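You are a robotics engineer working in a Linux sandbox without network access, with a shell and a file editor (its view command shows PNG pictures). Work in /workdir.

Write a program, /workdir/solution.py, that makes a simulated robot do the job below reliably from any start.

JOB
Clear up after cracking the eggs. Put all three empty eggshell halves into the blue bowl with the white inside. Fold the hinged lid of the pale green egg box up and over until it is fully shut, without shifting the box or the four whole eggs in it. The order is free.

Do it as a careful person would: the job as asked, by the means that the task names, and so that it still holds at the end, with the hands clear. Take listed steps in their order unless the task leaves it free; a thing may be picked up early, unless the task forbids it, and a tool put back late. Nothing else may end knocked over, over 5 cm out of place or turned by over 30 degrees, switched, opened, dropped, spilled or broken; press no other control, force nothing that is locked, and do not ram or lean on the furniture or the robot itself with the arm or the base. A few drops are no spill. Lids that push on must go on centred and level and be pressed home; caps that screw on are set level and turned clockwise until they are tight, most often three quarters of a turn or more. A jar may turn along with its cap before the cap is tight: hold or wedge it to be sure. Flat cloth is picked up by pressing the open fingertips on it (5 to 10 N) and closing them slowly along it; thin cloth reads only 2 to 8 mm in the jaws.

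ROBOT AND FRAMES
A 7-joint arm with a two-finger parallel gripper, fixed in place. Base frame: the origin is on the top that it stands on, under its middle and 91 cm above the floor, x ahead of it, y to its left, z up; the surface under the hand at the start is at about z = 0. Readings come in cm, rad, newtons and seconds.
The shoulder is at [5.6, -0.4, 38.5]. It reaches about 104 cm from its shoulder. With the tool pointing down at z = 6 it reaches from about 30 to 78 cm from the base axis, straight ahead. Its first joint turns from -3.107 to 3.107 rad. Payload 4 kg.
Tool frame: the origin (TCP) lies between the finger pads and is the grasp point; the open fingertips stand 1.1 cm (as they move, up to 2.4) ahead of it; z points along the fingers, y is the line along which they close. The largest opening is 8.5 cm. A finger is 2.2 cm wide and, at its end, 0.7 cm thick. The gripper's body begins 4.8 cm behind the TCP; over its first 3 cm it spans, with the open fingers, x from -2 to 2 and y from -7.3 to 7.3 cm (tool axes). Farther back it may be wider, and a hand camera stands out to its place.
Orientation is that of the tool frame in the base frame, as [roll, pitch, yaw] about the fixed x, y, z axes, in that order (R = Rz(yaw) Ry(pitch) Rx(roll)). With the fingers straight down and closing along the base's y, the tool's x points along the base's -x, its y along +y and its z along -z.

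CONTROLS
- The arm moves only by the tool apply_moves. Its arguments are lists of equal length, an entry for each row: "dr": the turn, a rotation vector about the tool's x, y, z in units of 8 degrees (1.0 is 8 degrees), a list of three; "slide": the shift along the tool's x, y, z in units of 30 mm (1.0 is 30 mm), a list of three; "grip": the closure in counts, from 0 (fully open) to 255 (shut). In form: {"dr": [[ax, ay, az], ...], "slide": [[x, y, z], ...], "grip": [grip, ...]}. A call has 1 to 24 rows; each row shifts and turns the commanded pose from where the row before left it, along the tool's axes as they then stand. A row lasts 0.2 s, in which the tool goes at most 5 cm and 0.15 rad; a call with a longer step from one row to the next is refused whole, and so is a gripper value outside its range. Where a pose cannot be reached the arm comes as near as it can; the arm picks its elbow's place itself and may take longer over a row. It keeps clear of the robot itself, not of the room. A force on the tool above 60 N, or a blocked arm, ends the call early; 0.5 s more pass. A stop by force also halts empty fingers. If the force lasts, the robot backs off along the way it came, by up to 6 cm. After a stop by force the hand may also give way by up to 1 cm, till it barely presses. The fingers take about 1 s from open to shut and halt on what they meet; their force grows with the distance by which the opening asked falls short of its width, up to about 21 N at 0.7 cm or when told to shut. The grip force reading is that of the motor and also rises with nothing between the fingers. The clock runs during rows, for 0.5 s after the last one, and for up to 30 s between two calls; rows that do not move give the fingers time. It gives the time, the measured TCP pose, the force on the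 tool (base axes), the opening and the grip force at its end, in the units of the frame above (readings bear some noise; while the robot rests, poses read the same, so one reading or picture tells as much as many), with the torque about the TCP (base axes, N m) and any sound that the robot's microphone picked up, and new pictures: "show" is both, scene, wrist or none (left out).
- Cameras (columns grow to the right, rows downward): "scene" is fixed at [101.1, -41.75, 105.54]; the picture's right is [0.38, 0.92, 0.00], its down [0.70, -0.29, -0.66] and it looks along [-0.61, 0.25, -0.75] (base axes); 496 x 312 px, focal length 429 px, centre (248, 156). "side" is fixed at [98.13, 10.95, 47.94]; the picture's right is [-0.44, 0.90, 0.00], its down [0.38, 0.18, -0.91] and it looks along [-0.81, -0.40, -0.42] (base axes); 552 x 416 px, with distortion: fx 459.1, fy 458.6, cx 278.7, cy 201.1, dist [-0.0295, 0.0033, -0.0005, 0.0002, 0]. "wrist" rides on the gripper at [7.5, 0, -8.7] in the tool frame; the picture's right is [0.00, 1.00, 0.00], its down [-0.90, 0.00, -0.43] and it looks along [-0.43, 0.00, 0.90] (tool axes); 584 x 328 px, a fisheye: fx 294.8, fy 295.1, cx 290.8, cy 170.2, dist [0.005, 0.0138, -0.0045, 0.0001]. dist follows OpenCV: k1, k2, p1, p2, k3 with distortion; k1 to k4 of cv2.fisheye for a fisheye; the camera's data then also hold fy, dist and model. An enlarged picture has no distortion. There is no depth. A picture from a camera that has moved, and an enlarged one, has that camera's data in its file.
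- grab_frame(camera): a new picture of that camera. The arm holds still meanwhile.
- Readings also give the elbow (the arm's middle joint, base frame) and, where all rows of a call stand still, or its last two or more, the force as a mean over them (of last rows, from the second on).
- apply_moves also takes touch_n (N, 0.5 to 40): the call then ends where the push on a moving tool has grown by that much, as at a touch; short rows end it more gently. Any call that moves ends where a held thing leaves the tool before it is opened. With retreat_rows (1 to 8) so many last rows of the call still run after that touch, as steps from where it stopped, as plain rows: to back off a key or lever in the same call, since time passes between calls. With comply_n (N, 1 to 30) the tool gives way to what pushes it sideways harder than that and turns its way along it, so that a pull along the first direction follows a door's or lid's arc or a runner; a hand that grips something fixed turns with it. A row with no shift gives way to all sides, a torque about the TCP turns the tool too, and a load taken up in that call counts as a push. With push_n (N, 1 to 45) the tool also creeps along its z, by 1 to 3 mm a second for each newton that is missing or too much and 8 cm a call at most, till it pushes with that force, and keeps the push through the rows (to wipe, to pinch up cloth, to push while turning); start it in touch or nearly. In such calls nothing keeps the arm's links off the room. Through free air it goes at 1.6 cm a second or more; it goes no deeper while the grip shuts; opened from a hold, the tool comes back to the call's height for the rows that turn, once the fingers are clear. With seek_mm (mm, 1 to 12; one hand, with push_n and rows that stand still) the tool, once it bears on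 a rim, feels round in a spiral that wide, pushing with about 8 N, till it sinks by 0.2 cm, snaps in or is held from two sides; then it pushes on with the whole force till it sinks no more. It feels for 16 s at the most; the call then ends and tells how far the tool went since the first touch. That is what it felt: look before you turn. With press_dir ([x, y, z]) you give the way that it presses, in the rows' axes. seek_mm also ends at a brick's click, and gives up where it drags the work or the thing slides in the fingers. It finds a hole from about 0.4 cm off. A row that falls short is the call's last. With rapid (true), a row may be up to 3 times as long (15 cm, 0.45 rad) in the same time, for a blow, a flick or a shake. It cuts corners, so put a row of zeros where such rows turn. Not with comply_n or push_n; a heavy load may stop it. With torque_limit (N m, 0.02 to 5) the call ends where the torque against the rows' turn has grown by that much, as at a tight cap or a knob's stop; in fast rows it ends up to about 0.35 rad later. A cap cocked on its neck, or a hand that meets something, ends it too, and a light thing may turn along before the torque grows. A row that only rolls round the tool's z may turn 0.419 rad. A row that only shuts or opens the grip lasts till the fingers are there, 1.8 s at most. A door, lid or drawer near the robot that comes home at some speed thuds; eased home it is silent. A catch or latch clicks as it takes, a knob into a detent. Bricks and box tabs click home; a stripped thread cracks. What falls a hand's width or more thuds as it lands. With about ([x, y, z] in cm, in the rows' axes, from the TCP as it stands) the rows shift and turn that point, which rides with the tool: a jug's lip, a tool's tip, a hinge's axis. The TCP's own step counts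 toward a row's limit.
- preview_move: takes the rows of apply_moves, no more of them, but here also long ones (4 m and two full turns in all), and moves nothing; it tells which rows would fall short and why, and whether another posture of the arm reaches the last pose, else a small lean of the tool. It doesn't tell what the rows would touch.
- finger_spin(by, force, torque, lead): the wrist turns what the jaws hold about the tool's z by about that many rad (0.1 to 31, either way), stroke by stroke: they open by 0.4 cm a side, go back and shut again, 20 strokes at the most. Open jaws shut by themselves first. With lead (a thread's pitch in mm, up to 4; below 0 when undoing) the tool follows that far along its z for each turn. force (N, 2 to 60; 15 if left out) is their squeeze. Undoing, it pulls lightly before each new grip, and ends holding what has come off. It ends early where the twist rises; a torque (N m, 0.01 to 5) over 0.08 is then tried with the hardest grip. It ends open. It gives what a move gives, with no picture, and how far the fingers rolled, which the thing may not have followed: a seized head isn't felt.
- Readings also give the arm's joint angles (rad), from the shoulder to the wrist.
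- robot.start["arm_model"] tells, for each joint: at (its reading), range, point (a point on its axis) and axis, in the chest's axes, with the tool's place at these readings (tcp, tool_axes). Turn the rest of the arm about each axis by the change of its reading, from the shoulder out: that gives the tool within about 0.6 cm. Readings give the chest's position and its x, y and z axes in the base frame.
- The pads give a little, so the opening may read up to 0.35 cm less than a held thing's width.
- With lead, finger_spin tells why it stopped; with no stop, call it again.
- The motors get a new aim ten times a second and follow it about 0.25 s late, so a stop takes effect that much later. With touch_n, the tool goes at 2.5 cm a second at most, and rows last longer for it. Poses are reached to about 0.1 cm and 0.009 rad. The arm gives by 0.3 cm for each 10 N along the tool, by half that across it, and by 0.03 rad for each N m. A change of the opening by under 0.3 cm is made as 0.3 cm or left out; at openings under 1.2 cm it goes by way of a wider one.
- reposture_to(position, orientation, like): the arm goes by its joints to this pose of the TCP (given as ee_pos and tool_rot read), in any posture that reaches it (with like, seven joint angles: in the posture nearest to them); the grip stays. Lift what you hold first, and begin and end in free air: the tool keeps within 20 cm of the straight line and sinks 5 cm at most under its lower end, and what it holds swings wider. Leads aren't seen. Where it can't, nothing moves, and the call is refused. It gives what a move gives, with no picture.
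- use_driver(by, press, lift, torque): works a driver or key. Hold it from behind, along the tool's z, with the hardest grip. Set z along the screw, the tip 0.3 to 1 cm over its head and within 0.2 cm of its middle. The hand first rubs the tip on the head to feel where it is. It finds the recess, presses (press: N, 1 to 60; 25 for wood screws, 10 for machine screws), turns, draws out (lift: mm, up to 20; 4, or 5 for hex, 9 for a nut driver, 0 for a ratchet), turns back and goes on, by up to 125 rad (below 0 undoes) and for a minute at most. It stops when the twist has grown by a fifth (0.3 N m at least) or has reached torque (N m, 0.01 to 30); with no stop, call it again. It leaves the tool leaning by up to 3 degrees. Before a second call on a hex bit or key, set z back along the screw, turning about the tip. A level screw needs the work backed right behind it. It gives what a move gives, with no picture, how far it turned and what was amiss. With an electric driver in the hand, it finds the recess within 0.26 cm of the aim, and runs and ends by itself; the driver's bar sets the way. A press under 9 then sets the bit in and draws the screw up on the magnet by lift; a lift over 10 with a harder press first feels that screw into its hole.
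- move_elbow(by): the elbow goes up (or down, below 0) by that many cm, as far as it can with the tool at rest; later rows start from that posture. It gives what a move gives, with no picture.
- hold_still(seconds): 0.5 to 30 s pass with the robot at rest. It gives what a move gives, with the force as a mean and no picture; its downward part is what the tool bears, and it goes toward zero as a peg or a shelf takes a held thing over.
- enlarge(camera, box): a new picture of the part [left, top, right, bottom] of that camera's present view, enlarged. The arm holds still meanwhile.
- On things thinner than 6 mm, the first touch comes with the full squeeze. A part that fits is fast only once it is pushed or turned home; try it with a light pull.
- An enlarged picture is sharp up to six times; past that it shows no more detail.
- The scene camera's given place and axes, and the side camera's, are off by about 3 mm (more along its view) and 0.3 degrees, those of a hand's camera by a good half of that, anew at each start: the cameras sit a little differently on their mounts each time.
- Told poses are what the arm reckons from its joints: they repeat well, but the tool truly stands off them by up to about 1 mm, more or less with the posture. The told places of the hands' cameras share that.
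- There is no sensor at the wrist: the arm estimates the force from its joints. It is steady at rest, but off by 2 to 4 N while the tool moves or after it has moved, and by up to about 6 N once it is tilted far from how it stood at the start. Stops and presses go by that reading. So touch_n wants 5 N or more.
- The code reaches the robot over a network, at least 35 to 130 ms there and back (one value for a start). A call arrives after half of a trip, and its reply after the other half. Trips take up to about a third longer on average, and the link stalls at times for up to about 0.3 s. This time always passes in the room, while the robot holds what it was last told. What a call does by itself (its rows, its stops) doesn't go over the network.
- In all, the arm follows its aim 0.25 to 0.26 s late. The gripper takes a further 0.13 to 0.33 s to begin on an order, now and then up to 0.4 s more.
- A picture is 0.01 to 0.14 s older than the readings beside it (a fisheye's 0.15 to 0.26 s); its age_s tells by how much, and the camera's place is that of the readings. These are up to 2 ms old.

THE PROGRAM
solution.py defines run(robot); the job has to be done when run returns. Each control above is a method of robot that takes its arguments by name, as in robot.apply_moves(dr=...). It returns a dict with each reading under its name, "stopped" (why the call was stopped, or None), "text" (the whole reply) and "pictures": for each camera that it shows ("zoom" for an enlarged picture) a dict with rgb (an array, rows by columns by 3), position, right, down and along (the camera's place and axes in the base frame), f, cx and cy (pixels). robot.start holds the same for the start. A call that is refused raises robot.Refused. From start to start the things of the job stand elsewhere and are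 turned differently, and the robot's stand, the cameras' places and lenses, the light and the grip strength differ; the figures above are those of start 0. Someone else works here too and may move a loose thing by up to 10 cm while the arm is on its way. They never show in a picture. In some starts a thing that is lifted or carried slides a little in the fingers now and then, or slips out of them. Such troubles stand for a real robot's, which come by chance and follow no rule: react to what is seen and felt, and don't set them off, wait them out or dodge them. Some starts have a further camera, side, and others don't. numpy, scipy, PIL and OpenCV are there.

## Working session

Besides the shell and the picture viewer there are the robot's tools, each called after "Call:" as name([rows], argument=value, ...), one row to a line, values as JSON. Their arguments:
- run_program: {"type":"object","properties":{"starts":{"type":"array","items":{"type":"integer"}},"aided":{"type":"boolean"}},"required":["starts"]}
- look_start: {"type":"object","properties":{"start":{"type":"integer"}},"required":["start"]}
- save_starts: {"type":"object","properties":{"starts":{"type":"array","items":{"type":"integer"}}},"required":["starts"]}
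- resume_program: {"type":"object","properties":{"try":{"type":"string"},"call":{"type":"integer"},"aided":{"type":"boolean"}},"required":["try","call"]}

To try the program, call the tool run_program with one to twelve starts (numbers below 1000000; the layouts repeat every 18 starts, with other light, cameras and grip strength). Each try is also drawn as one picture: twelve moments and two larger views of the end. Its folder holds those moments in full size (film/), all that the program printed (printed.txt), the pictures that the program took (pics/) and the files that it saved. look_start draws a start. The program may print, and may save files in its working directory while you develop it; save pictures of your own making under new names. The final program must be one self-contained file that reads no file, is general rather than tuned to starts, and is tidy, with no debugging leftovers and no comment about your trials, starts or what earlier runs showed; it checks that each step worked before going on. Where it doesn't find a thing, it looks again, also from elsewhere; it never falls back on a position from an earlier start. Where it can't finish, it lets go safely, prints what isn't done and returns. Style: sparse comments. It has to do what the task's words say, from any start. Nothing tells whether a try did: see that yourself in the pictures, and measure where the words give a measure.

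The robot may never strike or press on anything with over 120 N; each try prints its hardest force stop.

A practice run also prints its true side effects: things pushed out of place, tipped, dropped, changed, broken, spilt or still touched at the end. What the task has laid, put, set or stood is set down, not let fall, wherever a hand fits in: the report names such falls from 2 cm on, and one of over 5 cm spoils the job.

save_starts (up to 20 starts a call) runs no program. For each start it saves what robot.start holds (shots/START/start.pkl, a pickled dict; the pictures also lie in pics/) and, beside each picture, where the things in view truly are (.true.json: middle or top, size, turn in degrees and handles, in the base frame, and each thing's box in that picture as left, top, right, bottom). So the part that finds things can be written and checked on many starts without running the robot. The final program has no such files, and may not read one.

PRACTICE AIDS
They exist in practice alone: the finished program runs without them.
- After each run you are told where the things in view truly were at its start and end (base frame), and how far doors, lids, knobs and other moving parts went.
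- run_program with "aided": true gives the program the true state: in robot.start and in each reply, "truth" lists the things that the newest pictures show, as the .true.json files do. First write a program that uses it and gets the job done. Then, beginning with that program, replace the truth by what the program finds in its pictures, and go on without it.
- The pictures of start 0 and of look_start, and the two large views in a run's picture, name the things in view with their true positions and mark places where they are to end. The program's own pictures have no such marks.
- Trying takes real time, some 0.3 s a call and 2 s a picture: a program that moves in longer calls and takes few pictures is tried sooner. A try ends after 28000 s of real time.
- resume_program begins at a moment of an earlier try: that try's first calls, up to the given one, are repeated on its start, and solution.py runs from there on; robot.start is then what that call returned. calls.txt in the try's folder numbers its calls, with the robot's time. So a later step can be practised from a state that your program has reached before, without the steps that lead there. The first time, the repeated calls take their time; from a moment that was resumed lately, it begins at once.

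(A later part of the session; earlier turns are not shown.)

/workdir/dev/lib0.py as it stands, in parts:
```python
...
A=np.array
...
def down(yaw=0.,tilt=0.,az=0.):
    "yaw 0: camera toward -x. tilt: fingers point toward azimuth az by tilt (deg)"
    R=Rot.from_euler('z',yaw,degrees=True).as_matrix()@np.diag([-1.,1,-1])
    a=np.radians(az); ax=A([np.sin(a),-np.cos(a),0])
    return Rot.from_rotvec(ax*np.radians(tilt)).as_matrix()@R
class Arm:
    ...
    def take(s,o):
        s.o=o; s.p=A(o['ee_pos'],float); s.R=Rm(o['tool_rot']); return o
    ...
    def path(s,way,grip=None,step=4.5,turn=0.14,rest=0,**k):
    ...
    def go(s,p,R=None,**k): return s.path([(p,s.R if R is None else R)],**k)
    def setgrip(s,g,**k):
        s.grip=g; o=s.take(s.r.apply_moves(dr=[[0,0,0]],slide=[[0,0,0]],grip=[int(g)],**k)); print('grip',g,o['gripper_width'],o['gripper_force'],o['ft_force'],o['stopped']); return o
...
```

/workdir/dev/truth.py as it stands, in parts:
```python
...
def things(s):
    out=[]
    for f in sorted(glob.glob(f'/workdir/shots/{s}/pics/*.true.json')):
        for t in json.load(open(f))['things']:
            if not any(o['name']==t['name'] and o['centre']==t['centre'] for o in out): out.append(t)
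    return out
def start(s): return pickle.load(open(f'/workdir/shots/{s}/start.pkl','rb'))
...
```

```bash
cd /workdir && cat dev/s1_vision.py && cat dev/lib0.py && cat dev/p1.py dev/t1.py dev/truth.py dev/cam.py dev/mont.py
```

```text
"""Puts three eggshell halves into the blue bowl and shuts the egg box. Lengths in cm, angles in degrees."""
from collections import namedtuple
from itertools import product

import cv2
import numpy as np
from scipy.spatial.transform import Rotation

UP = np.array([0.0, 0.0, 1.0])

SHELLS = 3
SHELL_R, SHELL_H = 2.0, 2.6
BOWL_R, BOWL_H, BOWL_FLOOR = 7.4, 6.7, 0.8
BOWL_WALL = np.array([[0, 0.6], [3.4, 0.6], [5.25, 2.5], [6.6, 4.5], [7.3, 6.6]])
BOX_DEPTH, BOX_HALF, HINGE_Z, LID_H, LID_OPEN = 10.5, 7.75, 3.5, 3.4, 150.0

Box = namedtuple("Box", "x y yaw lid")  # middle of the hinge, heading of the front, angle of the lid


def heading(angle):
    a = np.radians(angle)
    return np.stack([np.cos(a), np.sin(a), 0 * a], -1)


def span(half, step):
    n = round(half / step)
    return np.arange(-n, n + 1) * step


def lattice(centre, half, step, z):
    x, y = np.meshgrid(centre[0] + span(half, step), centre[1] + span(half, step))
    return np.stack([x, y, np.full_like(x, z)], -1).astype(np.float32)


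def apart(a, b):
    return np.linalg.norm(np.asarray(a)[..., :2] - np.asarray(b)[..., :2], axis=-1)


def box_frame(box, lid=0.0):
    """Origin and axes (rows: away from the hinge, along it, up) of the tray, or of the lid at an angle."""
    front, c, s = heading(box.yaw), np.cos(np.radians(lid)), np.sin(np.radians(lid))
    return np.array([box.x, box.y, HINGE_Z]), np.array([c * front + s * UP, np.cross(UP, front), c * UP - s * front])


def from_box(box, points, lid=0.0):
    origin, axes = box_frame(box, lid)
    return origin + np.asarray(points) @ axes


def to_box(box, points, lid=0.0):
    origin, axes = box_frame(box, lid)
    return (points - origin) @ axes.T


# ---- Seeing. A view is a list of pictures from one place, the finest last.

def project(picture, points):
    d = points - np.float32(picture["position"])
    x, y, z = (d @ np.float32(picture[axis]) for axis in ("right", "down", "along"))
    if picture.get("model") == "fisheye":
        r = np.hypot(x, y) + 1e-6
        t = np.arctan2(r, z)
        scale = t * np.polyval(np.float32([*picture["dist"][::-1], 1]), t * t) / r
    else:
        scale = 1 / np.maximum(z, 1e-3)
    return np.stack([picture["f"] * x * scale + picture["cx"],
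                     picture.get("fy", picture["f"]) * y * scale + picture["cy"]], -1).astype(np.float32)


def sample(view, points, step):
    """Log colours at a sheet of points that lie a step apart, and which of them are in view."""
    colour, seen = np.zeros(points.shape, np.float32), np.zeros(points.shape[:2], bool)
    for picture in view:
        pixels = project(picture, points) - 0.5
        inside = ((pixels > 1) & (pixels < np.array(picture["rgb"].shape[1::-1]) - 2)).all(-1)
        blur = max(0.6, 0.35 * step * picture["f"] / (picture["position"][2] - points[0, 0, 2]))
        image = cv2.GaussianBlur(np.log(picture["rgb"].astype(np.float32) + 8), (0, 0), float(blur))
        colour[inside] = cv2.remap(image, pixels, None, cv2.INTER_LINEAR)[inside]
        seen |= inside
    return colour, seen


class Flat:
    """A view laid on a level plane, with its edges as doubled angles."""

    def __init__(self, view, centre, half, step, z):
        points = lattice(centre, half, step, z)
        self.eye, self.corner, self.step, self.z = np.float32(view[0]["position"]), points[0, 0, :2], step, z
        self.colour, self.seen = sample(view, points, step)
        dx, dy = (cv2.Sobel(self.colour, -1, i, 1 - i) / 8 for i in (1, 0))
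        edges = np.stack([(dx * dx - dy * dy).mean(-1), (2 * dx * dy).mean(-1)], -1)
        edges /= np.linalg.norm(edges, axis=-1, keepdims=True) + 0.025 ** 2
        self.edges = edges * cv2.erode(self.seen.astype(np.uint8), np.ones((3, 3)))[..., None]

    def pixels(self, points):
        stretch = (self.eye[2] - self.z) / (self.eye[2] - points[..., 2:])
        return np.float32((self.eye[:2] + (points[..., :2] - self.eye[:2]) * stretch - self.corner) / self.step)

    def read(self, image, points):
        return cv2.remap(np.float32(image), self.pixels(points), None, cv2.INTER_LINEAR)

    def rings(self, radius, width):
        """For each middle, how well the edges around it follow a circle (1 at best)."""
        x, y = np.meshgrid(*[span(radius + 3 * width, self.step)] * 2)
        band, angle = np.exp(-0.5 * ((np.hypot(x, y) - radius) / width) ** 2), 2 * np.arctan2(y, x)
        return sum(cv2.filter2D(self.edges[..., i], -1, np.float32(band * wave(angle) / band.sum()),
                                borderType=cv2.BORDER_CONSTANT) for i, wave in enumerate((np.cos, np.sin)))


def tint(colour):
    """Redness and yellowness, whatever the brightness."""
    return colour[..., :2] - colour[..., 1:]


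def best_of(scores, count=3):
    return np.sort(scores, 0)[-count:].mean(0)


def find_rings(flats, radius, heights, centre, half, count):
    """The best level circles that the views agree on, as (middle, score)."""
    step = flats[0].step
    votes = [flat.rings(radius, 0.8 * step) for flat in flats]
    lenient = [cv2.dilate(vote, np.ones((3, 3))) for vote in votes]
    points = lattice(centre, half, 1.5 * step, 0)
    scores = np.max([best_of([f.read(v, points + z * UP) for f, v in zip(flats, lenient)]) for z in heights], 0)
    found = []
    for _ in range(count):
        peak = np.unravel_index(scores.argmax(), scores.shape)
        near = np.vstack([lattice(points[peak], 5 * step, step / 2, z) for z in np.linspace(heights[0], heights[-1], 4 * len(heights) - 3)])
        total = sum(f.read(v, near) for f, v in zip(flats, votes))
        found.append((near[np.unravel_index(total.argmax(), total.shape)].astype(float), scores[peak]))
        scores[apart(points, points[peak]) < 3.2] = -1
    return found


def ring_tints(flats, middle, radii):
    """Tints on circles about a middle: views by radii by angles, NaN where out of view."""
    points = middle + np.array(radii)[:, None, None] * heading(np.arange(0, 360, 10.0))
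    return np.array([np.where(f.read(f.seen, points)[..., None] > 0.99, tint(f.read(f.colour, points)), np.nan) for f in flats])


class Counter:
    """Where the counter is bare, which is where its grain matches between views, and its tint there."""
    STEP = 0.2

    def __init__(self, views, centre, half):
        flats = [Flat(view, centre, half, self.STEP, 0.0) for view in views]
        greys = [flat.colour.mean(-1) for flat in flats]
        grain = [np.clip(cv2.GaussianBlur(g, (0, 0), 1.0) - cv2.GaussianBlur(g, (0, 0), 2.5), -0.06, 0.06) for g in greys]
        power = [cv2.GaussianBlur(g * g, (0, 0), 4) + 0.006 ** 2 for g in grain]
        bare, tints = np.zeros(greys[0].shape, np.uint8), []
        for i in range(len(flats) - 1):
            match = 2 * cv2.GaussianBlur(grain[i] * grain[i + 1], (0, 0), 4) / (power[i] + power[i + 1])
            match = cv2.morphologyEx(np.uint8((match > 0.55) & flats[i].seen & flats[i + 1].seen), cv2.MORPH_OPEN, np.ones((9, 9)))
            bare |= match
            tints.append(tint(flats[i].colour[match > 0]))
        self.tint = np.median(np.vstack(tints), 0)
        self.bare = cv2.morphologyEx(bare, cv2.MORPH_CLOSE, np.ones((9, 9)))
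        self.points = lattice(centre, half, self.STEP, 0)
import numpy as np, cv2, pickle
from scipy.spatial.transform import Rotation as Rot
A=np.array
def Rm(r): return Rot.from_euler('xyz',r).as_matrix()
def down(yaw=0.,tilt=0.,az=0.):
    "yaw 0: camera toward -x. tilt: fingers point toward azimuth az by tilt (deg)"
    R=Rot.from_euler('z',yaw,degrees=True).as_matrix()@np.diag([-1.,1,-1])
    a=np.radians(az); ax=A([np.sin(a),-np.cos(a),0])
    return Rot.from_rotvec(ax*np.radians(tilt)).as_matrix()@R
class Arm:
    def __init__(s,robot):
        s.r=robot; s.take(robot.start); s.grip=0; s.n=0; s.log=[]
    def take(s,o):
        s.o=o; s.p=A(o['ee_pos'],float); s.R=Rm(o['tool_rot']); return o
    def rows(s,way,step=4.5,turn=0.14):
        p,R=s.p,s.R; dr=[];sl=[]
        for q,Q in way:
            q=A(q,float); rv=Rot.from_matrix(R.T@Q).as_rotvec()
            n=int(max(1,np.ceil(np.linalg.norm(q-p)/step),np.ceil(np.linalg.norm(rv)/turn)))
            d=(q-p)/n
            for i in range(n):
                sl.append((R.T@d/3).tolist()); dr.append((np.degrees(rv/n)/8).tolist())
                R=R@Rot.from_rotvec(rv/n).as_matrix()
            p=q
        return dr,sl
    def path(s,way,grip=None,step=4.5,turn=0.14,rest=0,**k):
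        if grip is not None: s.grip=grip
        dr,sl=s.rows(way,step,turn)
        dr+=[[0,0,0]]*rest; sl+=[[0,0,0]]*rest
        for i in range(0,len(dr),24):
            kk=dict(k)
            if i+24<len(dr): kk.pop('show',None)
            o=s.take(s.r.apply_moves(dr=dr[i:i+24],slide=sl[i:i+24],grip=[int(s.grip)]*len(dr[i:i+24]),**kk))
            if o['stopped']: print('STOP',o['stopped']); break
        print('t',o['clock'],'at',o['ee_pos'],'err',np.round(s.p-A(way[-1][0]),2),round(np.degrees(Rot.from_matrix(s.R.T@way[-1][1]).magnitude()),2),'F',o['ft_force'],'w',o['gripper_width'],o['gripper_force'],'q',o['joint angles'])
        return o
    def go(s,p,R=None,**k): return s.path([(p,s.R if R is None else R)],**k)
    def setgrip(s,g,**k):
        s.grip=g; o=s.take(s.r.apply_moves(dr=[[0,0,0]],slide=[[0,0,0]],grip=[int(g)],**k)); print('grip',g,o['gripper_width'],o['gripper_force'],o['ft_force'],o['stopped']); return o
    def zoom(s,cam,P,rad):
        c=s.r.start['pictures'][cam] if cam!='wrist' else s.r.grab_frame(camera='wrist')['pictures']['wrist']
        u,v=proj(c,A(P,float)); k=rad*c['f']/np.linalg.norm(A(P)-c['position'])
        H,W=c['rgb'].shape[:2]
        return s.r.enlarge(camera=cam,box=[int(max(0,u-k)),int(max(0,v-k)),int(min(W,u+k)),int(min(H,v+k))])
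def proj(c,P):
    d=P-c['position']; x=d@c['right'];y=d@c['down'];z=d@c['along']
    if c.get('model')=='fisheye':
        r=np.hypot(x,y)+1e-9; t=np.arctan2(r,z); k=c['dist']; t2=t*t
        g=t*(1+t2*(k[0]+t2*(k[1]+t2*(k[2]+t2*k[3]))))/r; x,y=x*g,y*g
    else:
        x,y=x/z,y/z
        if 'dist' in c and c['dist'] is not None:
            k1,k2,p1,p2,k3=c['dist']; r=x*x+y*y; g=1+r*(k1+r*(k2+r*k3))
            x,y=x*g+2*p1*x*y+p2*(r+2*x*x),y*g+p1*(r+2*y*y)+2*p2*x*y
    return np.stack([c['f']*x+c['cx'],c.get('fy',c['f'])*y+c['cy']],-1)
import sys,glob,time; sys.path.insert(0,'/workdir/dev')
from cam import *; from mont import mont; import truth
def views(run):
    fs=sorted(glob.glob(f'/workdir/runs/{run}/pics/*.png'))[3:]
    V=[]
    for f in fs:
        c=load(f)
        if 'wrist' in f: V.append([c])
        else: V[-1].append(c)
    return V
RES=0.1; X0,Y0,NX,NY=-25,-70,950,1000
gx,gy=np.meshgrid(X0+RES*np.arange(NX),Y0+RES*np.arange(NY))
def rect(view,z):
    P=np.stack([gx,gy,np.full_like(gx,z)],-1).astype(np.float32)
    out=np.zeros((NY,NX,3),np.float32); ok=np.zeros((NY,NX),bool)
    for c in view:
        uv=(proj(c,P)-0.5).astype(np.float32); H,W=c['rgb'].shape[:2]
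        m=(uv[...,0]>1)&(uv[...,0]<W-2)&(uv[...,1]>1)&(uv[...,1]<H-2)&((P-c['position'])@c['along']>1)
        im=cv2.remap(cv2.GaussianBlur(np.log(c['rgb'].astype(np.float32)+8),(0,0),0.6),uv,None,cv2.INTER_LINEAR)
        out[m]=im[m]; ok|=m
    return out,ok
def field(L,k=0.03):
    a=cv2.Sobel(L,-1,1,0)/8; b=cv2.Sobel(L,-1,0,1)/8
    re=(a*a-b*b).mean(-1); im=(2*a*b).mean(-1); m=np.hypot(re,im)+k*k
    return re/m,im/m
def ring(F,r,w=0.08):
    n=int(r/RES)+4; y,x=np.mgrid[-n:n+1,-n:n+1]*RES; d=np.hypot(x,y)+1e-6
    k=np.exp(-0.5*((d-r)/w)**2); k/=k.sum()
    return cv2.filter2D(F[0],-1,(k*(x*x-y*y)/d/d).astype(np.float32))+cv2.filter2D(F[1],-1,(k*2*x*y/d/d).astype(np.float32))
def peaks(S,n,r):
    S=S.copy(); out=[]
    for i in range(n):
        j=np.unravel_index(S.argmax(),S.shape); out.append((gx[j],gy[j],S[j],j)); cv2.circle(S,(int(j[1]),int(j[0])),int(r/RES),-9,-1)
    return out
if __name__=='__main__':
  for s in (0,1,7,9,15,35):
    t=time.time(); V=views(f'005_start{s}'); T=truth.things(s)
    sh=[t['centre'] for t in T if t['name']=='egg shell']; bw=[t['centre'] for t in T if t['name']=='egg bowl'][0]
    zs=(2.4,3.6,4.8); SS=[]
    for z in zs:
        S=np.sort([cv2.dilate(ring(field(rect(v,z)[0]),2.0),np.ones((3,3))) for v in V],0); SS.append(S[-3:].mean(0))
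    SS=A(SS); o=[]
    for x,y,sc,j in peaks(SS.max(0),12,3):
        d=min(np.hypot(x-a[0],y-a[1]) for a in sh); egg=min([np.hypot(x-t['centre'][0],y-t['centre'][1]) for t in T if t['name']=='egg box lid'])<17 and d>1
        if not egg: o.append(f'{"*" if d<1 else ""}({x:.0f},{y:.0f},{zs[SS[:,j[0],j[1]].argmax()]}){sc:.2f}')
    S=np.sort([cv2.dilate(ring(field(rect(v,6.7)[0]),7.4,0.12),np.ones((3,3))) for v in V],0)[-3:].mean(0)
    print(s,' '.join(o[:7]),'| bowl',[(round(x-bw[0],1),round(y-bw[1],1),round(float(sc),2)) for x,y,sc,j in peaks(S,2,4)][0:2],round(time.time()-t))
import sys,glob,time; sys.path.insert(0,'/workdir/dev')
from p1 import views; import truth
from mont import mont
from s1_vision import *
np.set_printoptions(precision=2,suppress=True,linewidth=200)
out=[]
for s in (0,1,7,9,15,35):
    t=time.time(); V=views(f'005_start{s}'); T=truth.things(s)
    C=Counter(V,(24,-18),48); 
    F=[Flat(v,(24,-18),48,0.1,3.6) for v in V]
    sh=[t for t in T if t['name']=='egg shell']; bw=[t['centre'] for t in T if t['name']=='egg bowl'][0]
    L=[t for t in T if t['name']=='egg box lid'][0]; b=Box(*L['pivot'][:2],np.degrees(np.arctan2(-L['axis'][1],-L['axis'][0]))-90,150)
    print('==',s,C.tint)
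    tt=lambda p,r: np.nanmedian(ring_tints(F,np.array(p),r).reshape(-1,2),0)-C.tint
    for p,sc in find_rings(F,2.0,[2.2,3.1,4.0,4.9,5.8],(24,-18),46,14):
        q=to_box(b,p)
        if -10<q[0]<11 and abs(q[1])<8: continue
        k=min(sh,key=lambda t:apart(t['centre'],p))
        if apart(k['centre'],p)<1: print('  shell',p-[*k['centre'][:2],k['foot_top_z'][1]],round(sc,2),tt(p,[.5,1,1.4]))
        elif sc>0.36: print('  other',p,round(sc,2),tt(p,[.5,1,1.4]))
    for p,sc in find_rings(F,7.4*1.07,[6.7],(24,-18),46,2):
        ti=ring_tints(F,p,np.arange(7.1,8.1,0.1))-C.tint
        print('  bowl',p-bw,round(sc,2),tt(p,[2,4,6]),'rim',np.nanpercentile(np.nanmin(np.nan_to_num(ti.sum(-1),nan=9),1),[10,30]))
    print('  lid',tt(from_box(b,[5,0,3.4],150),[1,2]),'egg',tt(from_box(b,[2.8,0,1.5]),[.5,1]),'cloth',tt(from_box(b,[4,34,-.5]),[1,3]),'board',tt(from_box(b,[12,17,-1.3]),[1,2]),'paper',tt(from_box(b,[-13,43,-3.5]),[1,3]),round(time.time()-t))
    out.append(np.dstack([C.bare*255]*3)[::-1].copy())
mont(out,'/workdir/dev/v.png',6,300)
import json,pickle,glob,numpy as np
def things(s):
    out=[]
    for f in sorted(glob.glob(f'/workdir/shots/{s}/pics/*.true.json')):
        for t in json.load(open(f))['things']:
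            if not any(o['name']==t['name'] and o['centre']==t['centre'] for o in out): out.append(t)
    return out
def start(s): return pickle.load(open(f'/workdir/shots/{s}/start.pkl','rb'))
if __name__=='__main__':
  for s in range(18):
    d=start(s)
    print('==',s,d['ee_pos'],d['tool_rot'],list(d['pictures']), d['pictures']['scene']['position'], d['pictures']['scene']['rgb'].shape,d['pictures']['wrist']['rgb'].shape, d['pictures']['wrist']['f'])
    for t in sorted(things(s),key=lambda t:t['name']):
        if t['name'] in('egg','dial','cane syrup bottle flip lid'): continue
        print('  ',t['name'],t['centre'],t.get('size',''),t.get('yaw',''),t.get('tilt',''),t.get('foot_top_z',''),*( [t['handles'],t['axis'],t['pivot'],t['now'],t['shut_open']] if 'pivot' in t else []))
import json,cv2,numpy as np,sys
sys.path.insert(0,'/workdir/dev')
from lib0 import *
def load(f):
    f=f[:-4] if f.endswith('.png') else f
    c=json.load(open(f+'.json'))
    for k in('position','right','down','along','dist'):
        if k in c: c[k]=A(c[k],float)
    c['rgb']=cv2.imread(f+'.png')[:,:,::-1].copy(); return c
import sys,cv2,numpy as np
def mont(ims,out,cols=3,w=540,labels=None):
    o=[]
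    for k,im in enumerate(ims):
        lab=labels[k] if labels else ''
        if isinstance(im,str): lab=lab or im.split('/')[-1][:-4]; im=cv2.imread(im)
        s=w/max(im.shape[1],im.shape[0])
        im=cv2.resize(im,None,fx=s,fy=s,interpolation=cv2.INTER_AREA if s<1 else cv2.INTER_CUBIC)
        cv2.putText(im,lab,(4,16),0,0.5,(0,255,0),1); o.append(im)
    while len(o)%cols: o.append(o[0]*0)
    rows=[]
    for i in range(0,len(o),cols):
        H=max(x.shape[0] for x in o[i:i+cols])
        rows.append(np.hstack([cv2.copyMakeBorder(x,0,H-x.shape[0],0,max(0,w-x.shape[1]),0)[:,:w] for x in o[i:i+cols]]))
    cv2.imwrite(out,np.vstack(rows))
if __name__=='__main__': mont(sys.argv[4:],sys.argv[1],int(sys.argv[2]),int(sys.argv[3]))
```

```bash
cd /workdir && head -c 5000 runs/006_start3/printed.txt; echo; cat dev/e4.py; python3 -c "
import sys; sys.path.insert(0,'dev')
import truth
s=truth.start(0); print(s.keys()); print(s['arm_model']); print(s['text'][:1500])"
```

```text
t 5.4 at [33.97, -3.01, 38.04] err [-0.03 -0.01  0.04] 0.29 F [2.9, 1.6, 1.3] w 8.51 0.0 q [0.78, -0.372, 0.646, 2.22, 0.325, 0.932, -0.29]
clock: 6.6
ee_pos: [33.98, -3.02, 38.04]
tool_rot: [-3.14, -0.31, 0.0]
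ft_force: [0.1, 1.0, 2.7]
ft_torque: [-0.16, 0.16, -0.04]
gripper_width: 8.51
gripper_force: 0.1
joint angles: [0.592, -0.326, 0.536, 2.218, 0.229, 0.904, -0.168]
elbow: [-4.61, -7.89, 78.48]
out of reach, approached as far as the arm can: row 1
chest position: [-0.0, -0.01, 38.48]
chest axes: [[1.0, 0.0, 0.0], [0.0, 1.0, 0.0], [0.0, 0.0, 1.0]]
[16.1 -5.3  3. ] 10 {'stopped': None, 'text': 'would fall short: row 1, 2 (row 1: joint 4 at its end (1 is at the shoulder); short by 13.8 cm and 0.314 rad; no clear posture reaches the last pose from here; it does with the tool turned by [-0.087, 0.244, 0.035] rad about the base axes)', 'would fall short': 'row 1, 2 (row 1: joint 4 at its end (1 is at the shoulder); short by 13.8 cm and 0.314 rad; no clear posture reaches the last pose from here; it does with the tool turned by [-0.087, 0.244, 0.035] rad about the base axes)', 'truth': [{'name': 'egg shell', 'centre': [43.8, -4.4, 3.7], 'size': [4.0, 4.0, 3.1], 'yaw': -118.0, 'tilt': 0, 'foot_top_z': [2.2, 5.3]}, {'name': 'egg bowl', 'centre': [15.1, -23.3, 3.4], 'size': [15.0, 14.8, 6.8], 'yaw': -137.0, 'tilt': 0, 'foot_top_z': [0.0, 6.8]}, {'name': 'egg shell', 'centre': [17.6, 3.5, 1.3], 'size': [4.0, 4.0, 2.7], 'yaw': 4.0, 'tilt': 0, 'foot_top_z': [0.0, 2.7]}, {'name': 'egg shell', 'centre': [16.1, -5.3, 1.4], 'size': [4.0, 4.0, 2.9], 'yaw': -83.0, 'tilt': 0, 'foot_top_z': [0.0, 2.9]}, {'name': 'egg box lid', 'centre': [39.8, -24.0, 4.1], 'handles': [[36.0, -24.0, 8.5]], 'moves': 'turns', 'axis': [0.0, -1.0, 0.0], 'pivot': [45.7, -24.0, 3.5], 'now': 150.0, 'shut_open': [0.0, 150.0]}, {'name': 'waffle iron lid', 'centre': [55.0, 21.5, 19.5], 'handles': [[55.0, 12.5, 33.0]], 'moves': 'turns', 'axis': [1.0, 0.0, 0.0], 'pivot': [55.0, 31.2, 8.8], 'now': 122.0, 'shut_open': [0.0,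 122.0]}, {'name': 'dishcloth', 'centre': [49.8, 10.1, 2.8], 'corners': [[57.0, 2.2, 2.5], [57.8, 17.1, 2.5], [42.8, 17.8, 2.5], [41.9, 2.9, 2.5]], 'top_z': 3.3, 'own_corners': [[57.8, 17.1, 2.5], [42.8, 17.8, 2.5], [42.4, 17.2, 3.1], [57.5, 16.9, 3.1]], 'lies_open': 0.53}, {'name': 'cutting board', 'centre': [51.5, 3.8, 1.1], 'size': [20.0, 28.0, 2.2], 'yaw': 178.0, 'tilt': 0, 'foot_top_z': [0.0, 2.2]}, {'name': 'egg', 'centre': [48.5, -24.0, 3.1], 'size': [4.2, 4.2, 5.5], 'yaw': -95.0, 'tilt': 1, 'foot_top_z': [0.4, 5.9]}, {'name': 'batter ladle', 'centre': [20.3, 23.5, 3.0], 'size': [20.1, 5.6, 5.9], 'yaw': -90.0, 'tilt': 0, 'foot_top_z': [0.0, 5.9], 'handles': [[20.4, 27.3, 1.9]]}], 'pictures': {}}
[16.1 -5.3  3. ] 25 {'stopped': None, 'text': 'every row is in reach', 'every row is in reach': '', 'truth': [{'name': 'egg shell', 'centre': [43.8, -4.4, 3.7], 'size': [4.0, 4.0, 3.1], 'yaw': -118.0, 'tilt': 0, 'foot_top_z': [2.2, 5.3]}, {'name': 'egg bowl', 'centre': [15.1, -23.3, 3.4], 'size': [15.0, 14.8, 6.8], 'yaw': -137.0, 'tilt': 0, 'foot_top_z': [0.0, 6.8]}, {'name': 'egg shell', 'centre': [17.6, 3.5, 1.3], 'size': [4.0, 4.0, 2.7], 'yaw': 4.0, 'tilt': 0, 'foot_top_z': [0.0, 2.7]}, {'name': 'egg shell', 'centre': [16.1, -5.3, 1.4], 'size': [4.0, 4.0, 2.9], 'yaw': -83.0, 'tilt': 0, 'foot_top_z': [0.0, 2.9]}, {'name': 'egg box lid', 'centre': [39.8, -24.0, 4.1], 'handles': [[36.0, -24.0, 8.5]], 'moves': 'turns', 'axis': [0.0, -1.0, 0.0], 'pivot': [45.7, -24.0, 3.5], 'now': 150.0, 'shut_open': [0.0, 150.0]}, {'name': 'waffle iron lid', 'centre': [55.0, 21.5, 19.5], 'handles': [[55.0, 12.5, 33.0]], 'moves': 'turns', 'axis': [1.0, 0.0, 0.0], 'pivot': [55.0, 31.2, 8.8], 'now': 122.0, 'shut_open': [0.0, 122.0]}, {'name': 'dishcloth', 'centre': [49.8, 10.1, 2.8], 'corners':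 [[57.0, 2.2, 2.5], [57.8, 17.1, 2.5], [42.8, 17.8, 2.5], [41.9, 2.9, 2.5]], 'top_z': 3.3, 'own_corners': [[57.8, 17.1, 2.5], [42.8, 17.8, 2.5], [42.4, 17.2, 3.1], [57.5, 16.9, 3.1]], 'lies_open': 0.53}, {'name': 'cutting board', 'centre': [51.5, 3.8, 1.1], 'size': [20.0, 28.0, 2.2], 'yaw': 178.0, 'tilt': 0, 'foot_top_z': [0.0, 2.2]}, {'name': 'egg', 'centre': [48.5, -24.0, 3.1], 'size': [4.2, 4.2, 5.5], 'yaw': -95.0, 'tilt': 1, 'foot_top_z': [0.4, 5.9]}, {'name': 'batter ladle', 'centre': [20.3, 23.5, 3.0], 'size': [20.1, 5.6, 5.9], 'yaw': -90.0, 'tilt': 0, 'foot_top_z': [0.0, 5.9], 'handles': [[20.4, 27.3, 1.9]]}], 'pictures': {}}
[ 13.7 -10.9   3. ] 27 every row is in reach
[ 12.7 -10.9   3. ] 27 every row is in reach
[ 11.7 -10.9   3. ] 27 every row is in reach
[16.   0.8  3. ] 27 every row is in reach
[14.   0.8  3. ] 32 every row is in reach
t 9.3 at [20.69, -7.57, 14.0] err [ 0.07  0.03 -0.08] 0.14 F [0.5, 1.9, -1.2] w 6.24 0.0 q [0.012, 0.693, 0.674, 2.374, -0.525, 0.73, 0.649]
t 14.9 at [16.24, -5.32, 3.14] err [ 0.14 -0.02 -0.06] 0.25 F [0.5, 1.4, -0.7] w 6.24 0.1 q [-0.38, 1.019, 0.127, 2.492, -0.988, 0.127, 1.009]
grip 150 3.95 20.0 [0.2, 1.6, -0.3] None
t 
def run(robot):
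    a=Arm(robot)
    way=[([50-4*k,-3,38],down(25*k*(1 if a.o['joint angles'][6]<0 else -1)*1.8,18*k/4,0)) for k in range(1,5)]
    a.path(way)
    o=a.take(robot.move_elbow(by=20)); print(o['text'])
    def prev(way):
        dr,sl=a.rows(way,400,3.2)
        o=robot.preview_move(dr=dr,slide=sl,grip=[0]*len(dr)); return o
    for k,(P,yaw,tilt) in enumerate([([16.1,-5.3,3.0],180-27,10),([16.1,-5.3,3.0],180-27,25),([13.7,-10.9,3],180,27),([12.7,-10.9,3],180,27),([11.7,-10.9,3],180,27),([16,0.8,3],180,27),([14,0.8,3],180,32)]):
        R=down(yaw,tilt,yaw); P=A(P,float)
        o=prev([(P-10*R[:,2],R),(P,R)]); print(P,tilt,o if k<2 else o['text'])
    R=down(153,25,153); P=A([16.1,-5.3,3.2])
    a.path([(P-12*R[:,2],R)],grip=70,rest=1); a.zoom('wrist',[16.1,-5.3,2.5],5)
    a.go(P,touch_n=6,step=0.5); a.zoom('side',P,12)
    a.setgrip(150)
    a.go(P-12*R[:,2]); 
    a.go([15.1,-23.3,16],down(180-70),show='wrist')
    o=a.go([15.1,-23.3,3.],touch_n=6,step=0.5)
    a.setgrip(110); a.go([15.1,-23.3,16])
    a.go([25,-26,38],down(180-50,18,-50))
    o=a.take(robot.move_elbow(by=20)); print(o['joint angles'],o['clock'])
dict_keys(['stopped', 'text', 'clock', 'ee_pos', 'tool_rot', 'ft_force', 'ft_torque', 'gripper_width', 'gripper_force', 'joint angles', 'elbow', 'chest position', 'chest axes', 'pictures', 'arm_model'])
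{'at': [-0.79116, 0.29287, 0.05201, 1.63188, -0.01641, 1.21597, -2.29581], 'range': [[-3.05433, 3.05433], [-2.19911, 2.19911], [-3.05433, 3.05433], [0.03491, 2.53073], [-3.05433, 3.05433], [-2.04204, 2.04204], [-3.05433, 3.05433]], 'point': [[6.0, 0.0, -12.83], [5.62, -0.38, 0.0], [9.43, -5.14, 20.15], [14.18, -9.04, 40.28], [27.61, -23.26, 33.05], [34.21, -30.69, 29.39], [34.24, -30.69, 12.64]], 'axis': [[0.0, 0.0, 1.0], [0.7112, 0.703, 0.0], [-0.2029, 0.2053, -0.9574], [0.7452, 0.6667, -0.015], [-0.6217, 0.7026, 0.3462], [0.749, 0.6626, 0.0003], [-0.001, 0.0007, 1.0]], 'slides': [False, False, False, False, False, False, False], 'tcp': [34.26, -30.7, -1.56], 'tool_axes': [[-1.0, 0.0008, -0.001], [0.0008, 1.0, -0.0007], [0.001, -0.0007, -1.0]]}
clock: 0.0
ee_pos: [34.27, -30.7, 36.91]
tool_rot: [3.141, 0.002, -3.141]
ft_force: [0.0, 0.0, 0.0]
ft_torque: [0.0, 0.0, 0.0]
gripper_width: 8.53
gripper_force: 0.1
joint angles: [-0.791, 0.293, 0.052, 1.632, -0.016, 1.216, -2.295]
elbow: [14.19, -9.01, 78.79]
chest position: [-0.01, 0.0, 38.48]
chest axes: [[1.0, 0.0, 0.0], [0.0, 1.0, 0.0], [0.0, 0.0, 1.0]]
```

View /workdir/start0/pics/000_scene.png

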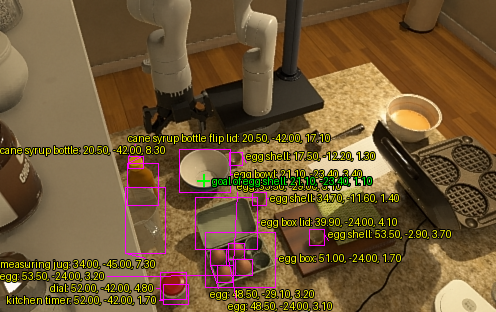

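```bash
cd /workdir && cat dev/e3.py; cat dev/e2.py; ls runs/005_start0 runs/005_start0/pics | head -40
```

```text
def run(robot):
    a=Arm(robot)
    print('q0',a.o['joint angles'])
    az0=np.degrees(np.arctan2(a.p[1],a.p[0]-6))
    azs=[-90,-62,-34,-6,22]
    if abs(az0-azs[0])>abs(az0-azs[-1]): azs=azs[::-1]
    def pose(az):
        R=down(az+180,25,az); t=np.radians(az)
        return A([6+34*np.cos(t),34*np.sin(t),49])-R@[7.5,0,-8.7],R
    if a.p[2]<38: a.go([a.p[0],a.p[1],38])
    r0=np.hypot(a.p[0]-6,a.p[1]); way=[]
    q7=a.o['joint angles'][6]
    y0=0 if q7<0 else 360
    y1=azs[0]+180
    for f in np.linspace(0,1,9)[1:]:
        az=az0+(azs[0]-az0)*f; r=r0+(31-r0)*min(1,f*1.5); t=np.radians(az)
        way.append(([6+r*np.cos(t),r*np.sin(t),38],down(y0+(y1-y0)*f,25*f,az)))
    a.path(way)
    for az in azs:
        p,R=pose(az)
        o=a.go(p,R,show='wrist',rest=1); print('elbow',o['elbow'])
        for box in ([98,0,292,194],[292,0,486,194],[195,134,389,328]):
            robot.enlarge(camera='wrist',box=box)
def T(o,n): return [t for t in o['truth'] if t['name']==n]
def run(robot):
    a=Arm(robot)
    L=T(robot.start,'egg box lid')[0]; H=A(L['pivot']); ey=-A(L['axis']); ez=A([0,0,1.]); ex=np.cross(ey,ez)
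    c=robot.start['pictures']['side']
    # hand geometry, seen along tool y and x
    P=A([42,-18,22.]); v=P+[0,0,10]-c['position']; v/=np.linalg.norm(v); print('view',v)
    r=np.cross(v,ez); r/=np.linalg.norm(r); d=np.cross(v,r)
    a.go(P+[0,0,10],down(30))
    R1=np.stack([np.cross(v,d),v,d],1)
    if R1[1,0]>0: R1=R1@np.diag([-1,-1,1])
    a.go(P,R1); a.zoom('side',a.p-10*a.R[:,2],15); print('HAND',a.o['ee_pos'],a.o['tool_rot'])
    a.go(P,R1@Rot.from_euler('z',-90,degrees=True).as_matrix()); a.zoom('side',a.p-10*a.R[:,2],15); print('HAND',a.o['ee_pos'],a.o['tool_rot'])
    for g in (80,135,255):
        a.setgrip(g); a.zoom('side',a.p-4*a.R[:,2],9)
    a.setgrip(0)
    a.go(H+[0,0,20]+ey*0,down(90),show='wrist')
    a.zoom('wrist',H,13)
    a.setgrip(250)
    az=np.degrees(np.arctan2(-ey[1],-ey[0]))
    R=down(90,45,az)
    def pt(ang,u=8.3,n=5.6,y=6.0):
        t=np.radians(ang); return H+ey*y+(u*np.cos(t)-n*np.sin(t))*ex+(u*np.sin(t)+n*np.cos(t))*ez
    tcp=lambda q:q-2.4*R[:,2]
    a.go(tcp(pt(150,y=14))+[0,0,14],R,show='wrist')
    a.go(tcp(pt(148,y=11)),R,show='wrist')
    a.zoom('scene',H,14)
    a.go(tcp(pt(148)),R,step=1,show='wrist')
    a.zoom('scene',H,14)
    for ang in (140,130,115,100,85,70,55,40,25):
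        o=a.go(tcp(pt(ang)),R,step=0.7,show='scene')
        print(ang,[t['now'] for t in T(o,'egg box lid')],[(t['centre'],t['yaw']) for t in T(o,'egg box')], o['text'].split('chest axes')[1][50:])
        if ang in (115,85,55,25): a.zoom('scene',H,14)
    a.go(a.p+[0,0,10],show='scene'); o=a.o
    print([t['now'] for t in T(o,'egg box lid')],[(t['centre'],t['yaw']) for t in T(o,'egg box')])
    a.zoom('side',H+ex*5,10)
runs/005_start0:
calls.txt
film
film.png
pics
printed.txt
solution.py

runs/005_start0/pics:
000_scene.json
000_scene.png
000_side.json
000_side.png
000_wrist.json
000_wrist.png
004_wrist.json
004_wrist.png
005_zoom.json
005_zoom.png
006_zoom.json
006_zoom.png
007_zoom.json
007_zoom.png
008_wrist.json
008_wrist.png
009_zoom.json
009_zoom.png
010_zoom.json
010_zoom.png
011_zoom.json
011_zoom.png
012_wrist.json
012_wrist.png
014_zoom.json
014_zoom.png
015_zoom.json
015_zoom.png
016_zoom.json
016_zoom.png
017_wrist.json
```

```bash
cd /workdir && python3 dev/mont.py dev/v.png 3 584 runs/005_start0/pics/0{04,08,12,17}_wrist.png runs/005_start9/pics/0{08,12}_wrist.png; python3 - <<'E'
import sys; sys.path.insert(0,'dev')
import truth, numpy as np
for s in range(18):
    T=truth.things(s); d=truth.start(s)
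    L=[t for t in T if t['name']=='egg box lid'][0]
    print(s,'tcp',d['ee_pos'],'hinge',L['pivot'][:2],'bowl',[t['centre'][:2] for t in T if t['name']=='egg bowl'],'sh',[t['centre'] for t in T if t['name']=='egg shell'],'side' in d['pictures'])
E
```

```text
0 tcp [34.27, -30.7, 36.91] hinge [45.7, -24.0] bowl [[21.1, -23.4]] sh [[53.5, -2.9, 3.7], [17.5, -12.2, 1.3], [34.7, -11.6, 1.4]] True
1 tcp [8.66, -48.6, 30.34] hinge [45.7, -29.0] bowl [[22.0, -32.0]] sh [[46.3, -9.3, 3.7], [20.9, -16.3, 1.3], [23.0, -8.4, 1.4]] True
2 tcp [51.27, -18.1, 36.77] hinge [45.7, -24.0] bowl [[20.3, -23.3]] sh [[51.9, -6.5, 3.7], [24.2, 0.2, 1.3], [35.5, -5.7, 1.4]] True
3 tcp [49.65, -3.22, 37.72] hinge [45.7, -24.0] bowl [[15.1, -23.3]] sh [[43.8, -4.4, 3.7], [17.6, 3.5, 1.3], [16.1, -5.3, 1.4]] True
4 tcp [44.57, -13.8, 36.49] hinge [18.9, -45.8] bowl [[4.6, -32.6]] sh [[36.7, -31.3, 3.7], [22.0, -18.8, 1.3], [31.9, -16.5, 1.4]] True
5 tcp [46.16, -28.59, 35.35] hinge [45.7, -24.0] bowl [[19.4, -23.7]] sh [[48.4, -1.8, 3.7], [22.8, -9.9, 1.3], [16.8, -2.5, 1.4]] True
6 tcp [29.55, -45.6, 30.35] hinge [40.7, -24.0] bowl [[11.4, -25.0]] sh [[42.2, -7.0, 3.7], [16.8, -3.9, 1.3], [17.6, 5.2, 1.4]] True
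7 tcp [-5.33, -48.12, 33.12] hinge [15.3, -49.3] bowl [[0.0, -33.4]] sh [[34.1, -44.9, 3.7], [5.3, -22.7, 1.3], [18.1, -25.9, 1.4]] True
8 tcp [53.58, -8.84, 28.87] hinge [45.7, -24.0] bowl [[22.9, -23.3]] sh [[45.2, -2.6, 3.7], [24.5, 1.9, 1.3], [19.9, -5.5, 1.4]] True
9 tcp [28.99, -41.81, 28.85] hinge [40.7, -29.0] bowl [[13.1, -23.6]] sh [[48.9, -7.7, 3.7], [29.7, -17.4, 1.3], [26.4, -24.6, 1.4]] True
10 tcp [42.87, -28.91, 30.93] hinge [45.7, -29.0] bowl [[22.0, -32.0]] sh [[44.4, -5.4, 3.7], [16.0, 0.8, 1.3], [24.2, -17.7, 1.4]] True
11 tcp [50.62, -7.64, 36.06] hinge [45.7, -24.0] bowl [[25.1, -21.3]] sh [[45.8, -7.7, 3.7], [32.2, -8.5, 1.3], [20.4, 1.5, 1.4]] True
12 tcp [53.17, -11.24, 30.33] hinge [45.7, -24.0] bowl [[15.3, -21.5]] sh [[46.6, -5.4, 3.7], [26.4, 5.1, 1.3], [34.3, 4.1, 1.4]] True
13 tcp [29.97, -39.26, 31.99] hinge [40.7, -29.0] bowl [[16.7, -26.9]] sh [[41.4, -12.5, 3.7], [16.5, -11.1, 1.3], [26.4, -5.8, 1.4]] True
14 tcp [46.64, 3.85, 38.8] hinge [45.7, -24.0] bowl [[22.0, -24.0]] sh [[48.4, -6.8, 3.7], [17.5, 6.6, 1.3], [18.9, -9.6, 1.4]] True
15 tcp [42.53, -17.2, 38.28] hinge [40.7, -29.0] bowl [[17.0, -32.0]] sh [[48.3, -8.8, 3.7], [13.7, -10.9, 1.3], [30.2, -18.4, 1.4]] True
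16 tcp [16.66, -42.82, 32.16] hinge [45.7, -24.0] bowl [[27.2, -24.4]] sh [[51.3, -7.7, 3.7], [36.9, -10.9, 1.3], [23.9, -2.9, 1.4]] True
17 tcp [53.33, -10.65, 33.0] hinge [45.7, -24.0] bowl [[16.6, -23.1]] sh [[46.1, -2.2, 3.7], [36.5, -13.3, 1.3], [32.7, -0.9, 1.4]] True
```

View /workdir/dev/v.png

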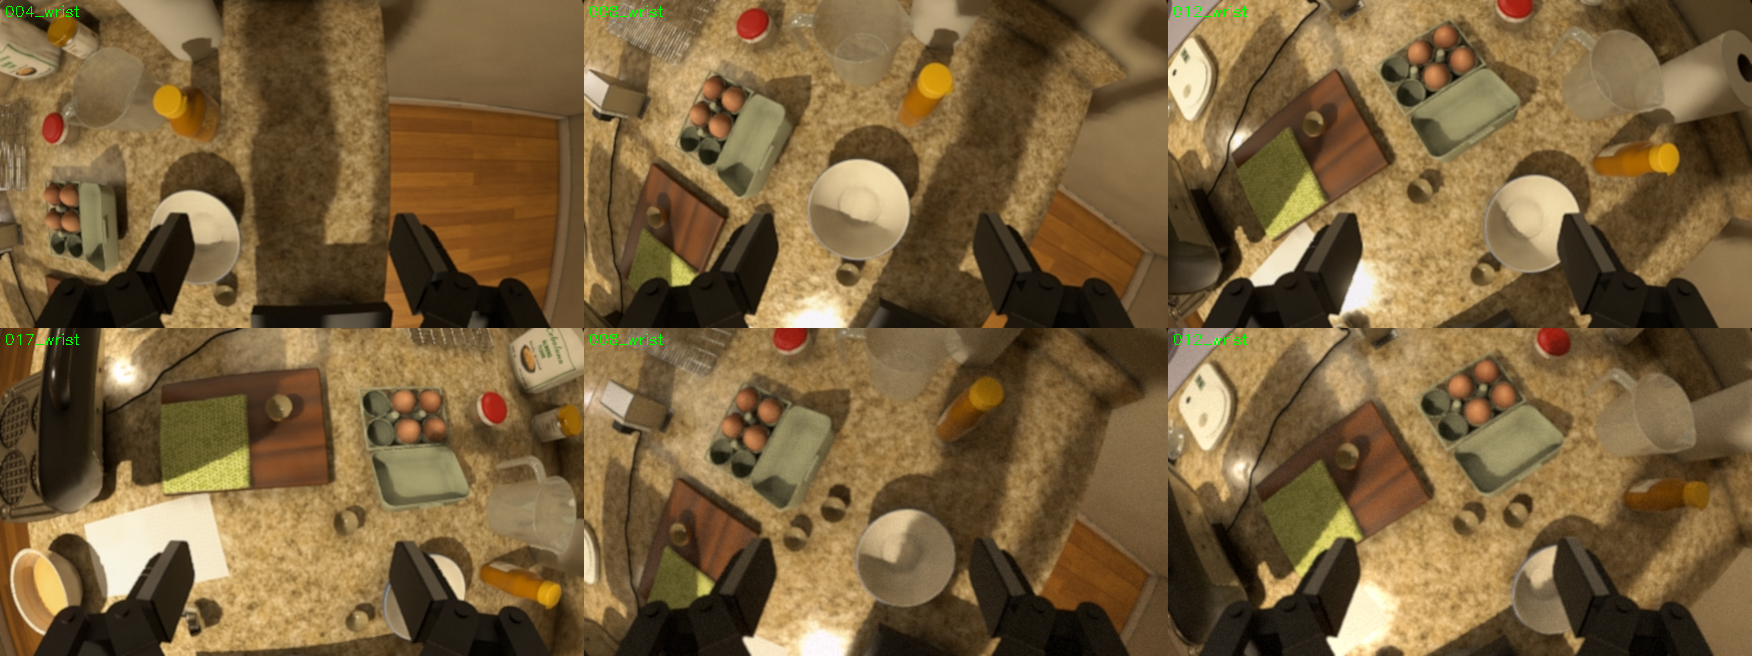

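```bash
cd /workdir && cat > dev/e5.py <<'E'
def posture(p,R):
    w=p-30.95*R[:,2]-[6,0,38.5]; r=np.hypot(w[0],w[1]); d=np.linalg.norm(w)
    q1=np.arctan2(w[1],w[0]); q4=np.pi-np.arccos((42.08**2+31.43**2-d*d)/(2*42.08*31.43))
    q2=np.arctan2(r,w[2])-np.arccos((42.08**2+d*d-31.43**2)/(2*42.08*d))
    F=Rot.from_euler('ZY',[q1,q2+q4]).as_matrix()
    M=F.T@R@np.diag([-1,-1,1])
    a=np.arctan(M[1,2]/(M[0,2]+1e-9)); N=Rot.from_euler('z',-a).as_matrix()@M
    return A([q1,q2,0,q4,-a,np.arctan2(N[0,2],N[2,2]),-np.arctan2(N[1,0],N[1,1])])
def run(robot):
    a=Arm(robot)
    def rep(p,R,tag=''):
        p=A(p,float); q=posture(p,R); t=a.o['clock']
        try: o=a.take(robot.reposture_to(position=p.tolist(),orientation=Rot.from_matrix(R).as_euler('xyz').tolist(),like=q.tolist()))
        except robot.Refused as e: print(tag,'REFUSED',e); return
        print(tag,'dt',round(o['clock']-t,1),'err',np.round(a.p-p,2),round(np.degrees(Rot.from_matrix(a.R.T@R).magnitude()),2),'dq',np.round(A(o['joint angles'])-q,2),'q',np.round(q,2),o['stopped'])
    def pose(az,r=38,z=49,tilt=18):
        R=down(az+180,tilt,az); t=np.radians(az)
        return A([6+r*np.cos(t),r*np.sin(t),z])-R@[7.5,0,-8.7],R
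    way=[([50-3*k,-3,38],down(25*k*(1 if a.o['joint angles'][6]<0 else -1)*1.8,18*k/4,0)) for k in range(1,5)]
    a.path(way)
    rep(a.p,a.R,'inplace')
    for az in (22,-6,-34,-62,-90): rep(*pose(az),f'az{az}')
    B=A([t['centre'] for t in robot.start['truth'] if t['name']=='egg bowl'][0]); az=np.degrees(np.arctan2(B[1],B[0]-6))
    a.setgrip(250)
    R=down(az+180); e=A([np.cos(np.radians(az)),np.sin(np.radians(az)),0]); B[2]=0
    rep(B+[0,0,25],R,'over')
    a.go(B+[0,0,10],R)
    for r in (0,2,2.8,3.5,4.2,5):
        a.go(B+e*r+[0,0,9 if r>3 else 6]); o=a.go(B+e*r+[0,0,2],touch_n=5,step=0.25); print('r',r+1.1,'tip z',round(a.p[2]-2.4,2))
        a.go(a.p+[0,0,2])
    a.go(B+[0,0,22],show='wrist'); print([t['centre'] for t in a.o['truth'] if t['name']=='egg bowl'])
    rep(*pose(-34),'back')
E
cat dev/lib0.py dev/e5.py > solution.py; sed -i "s/        print('t',o\['clock'\],'at'.*/        print('  q',o['joint angles'])/; s/if o\['stopped'\]: print('STOP',o\['stopped'\]); break/if o['stopped']: break/" solution.py
```

```text
(no output)
```

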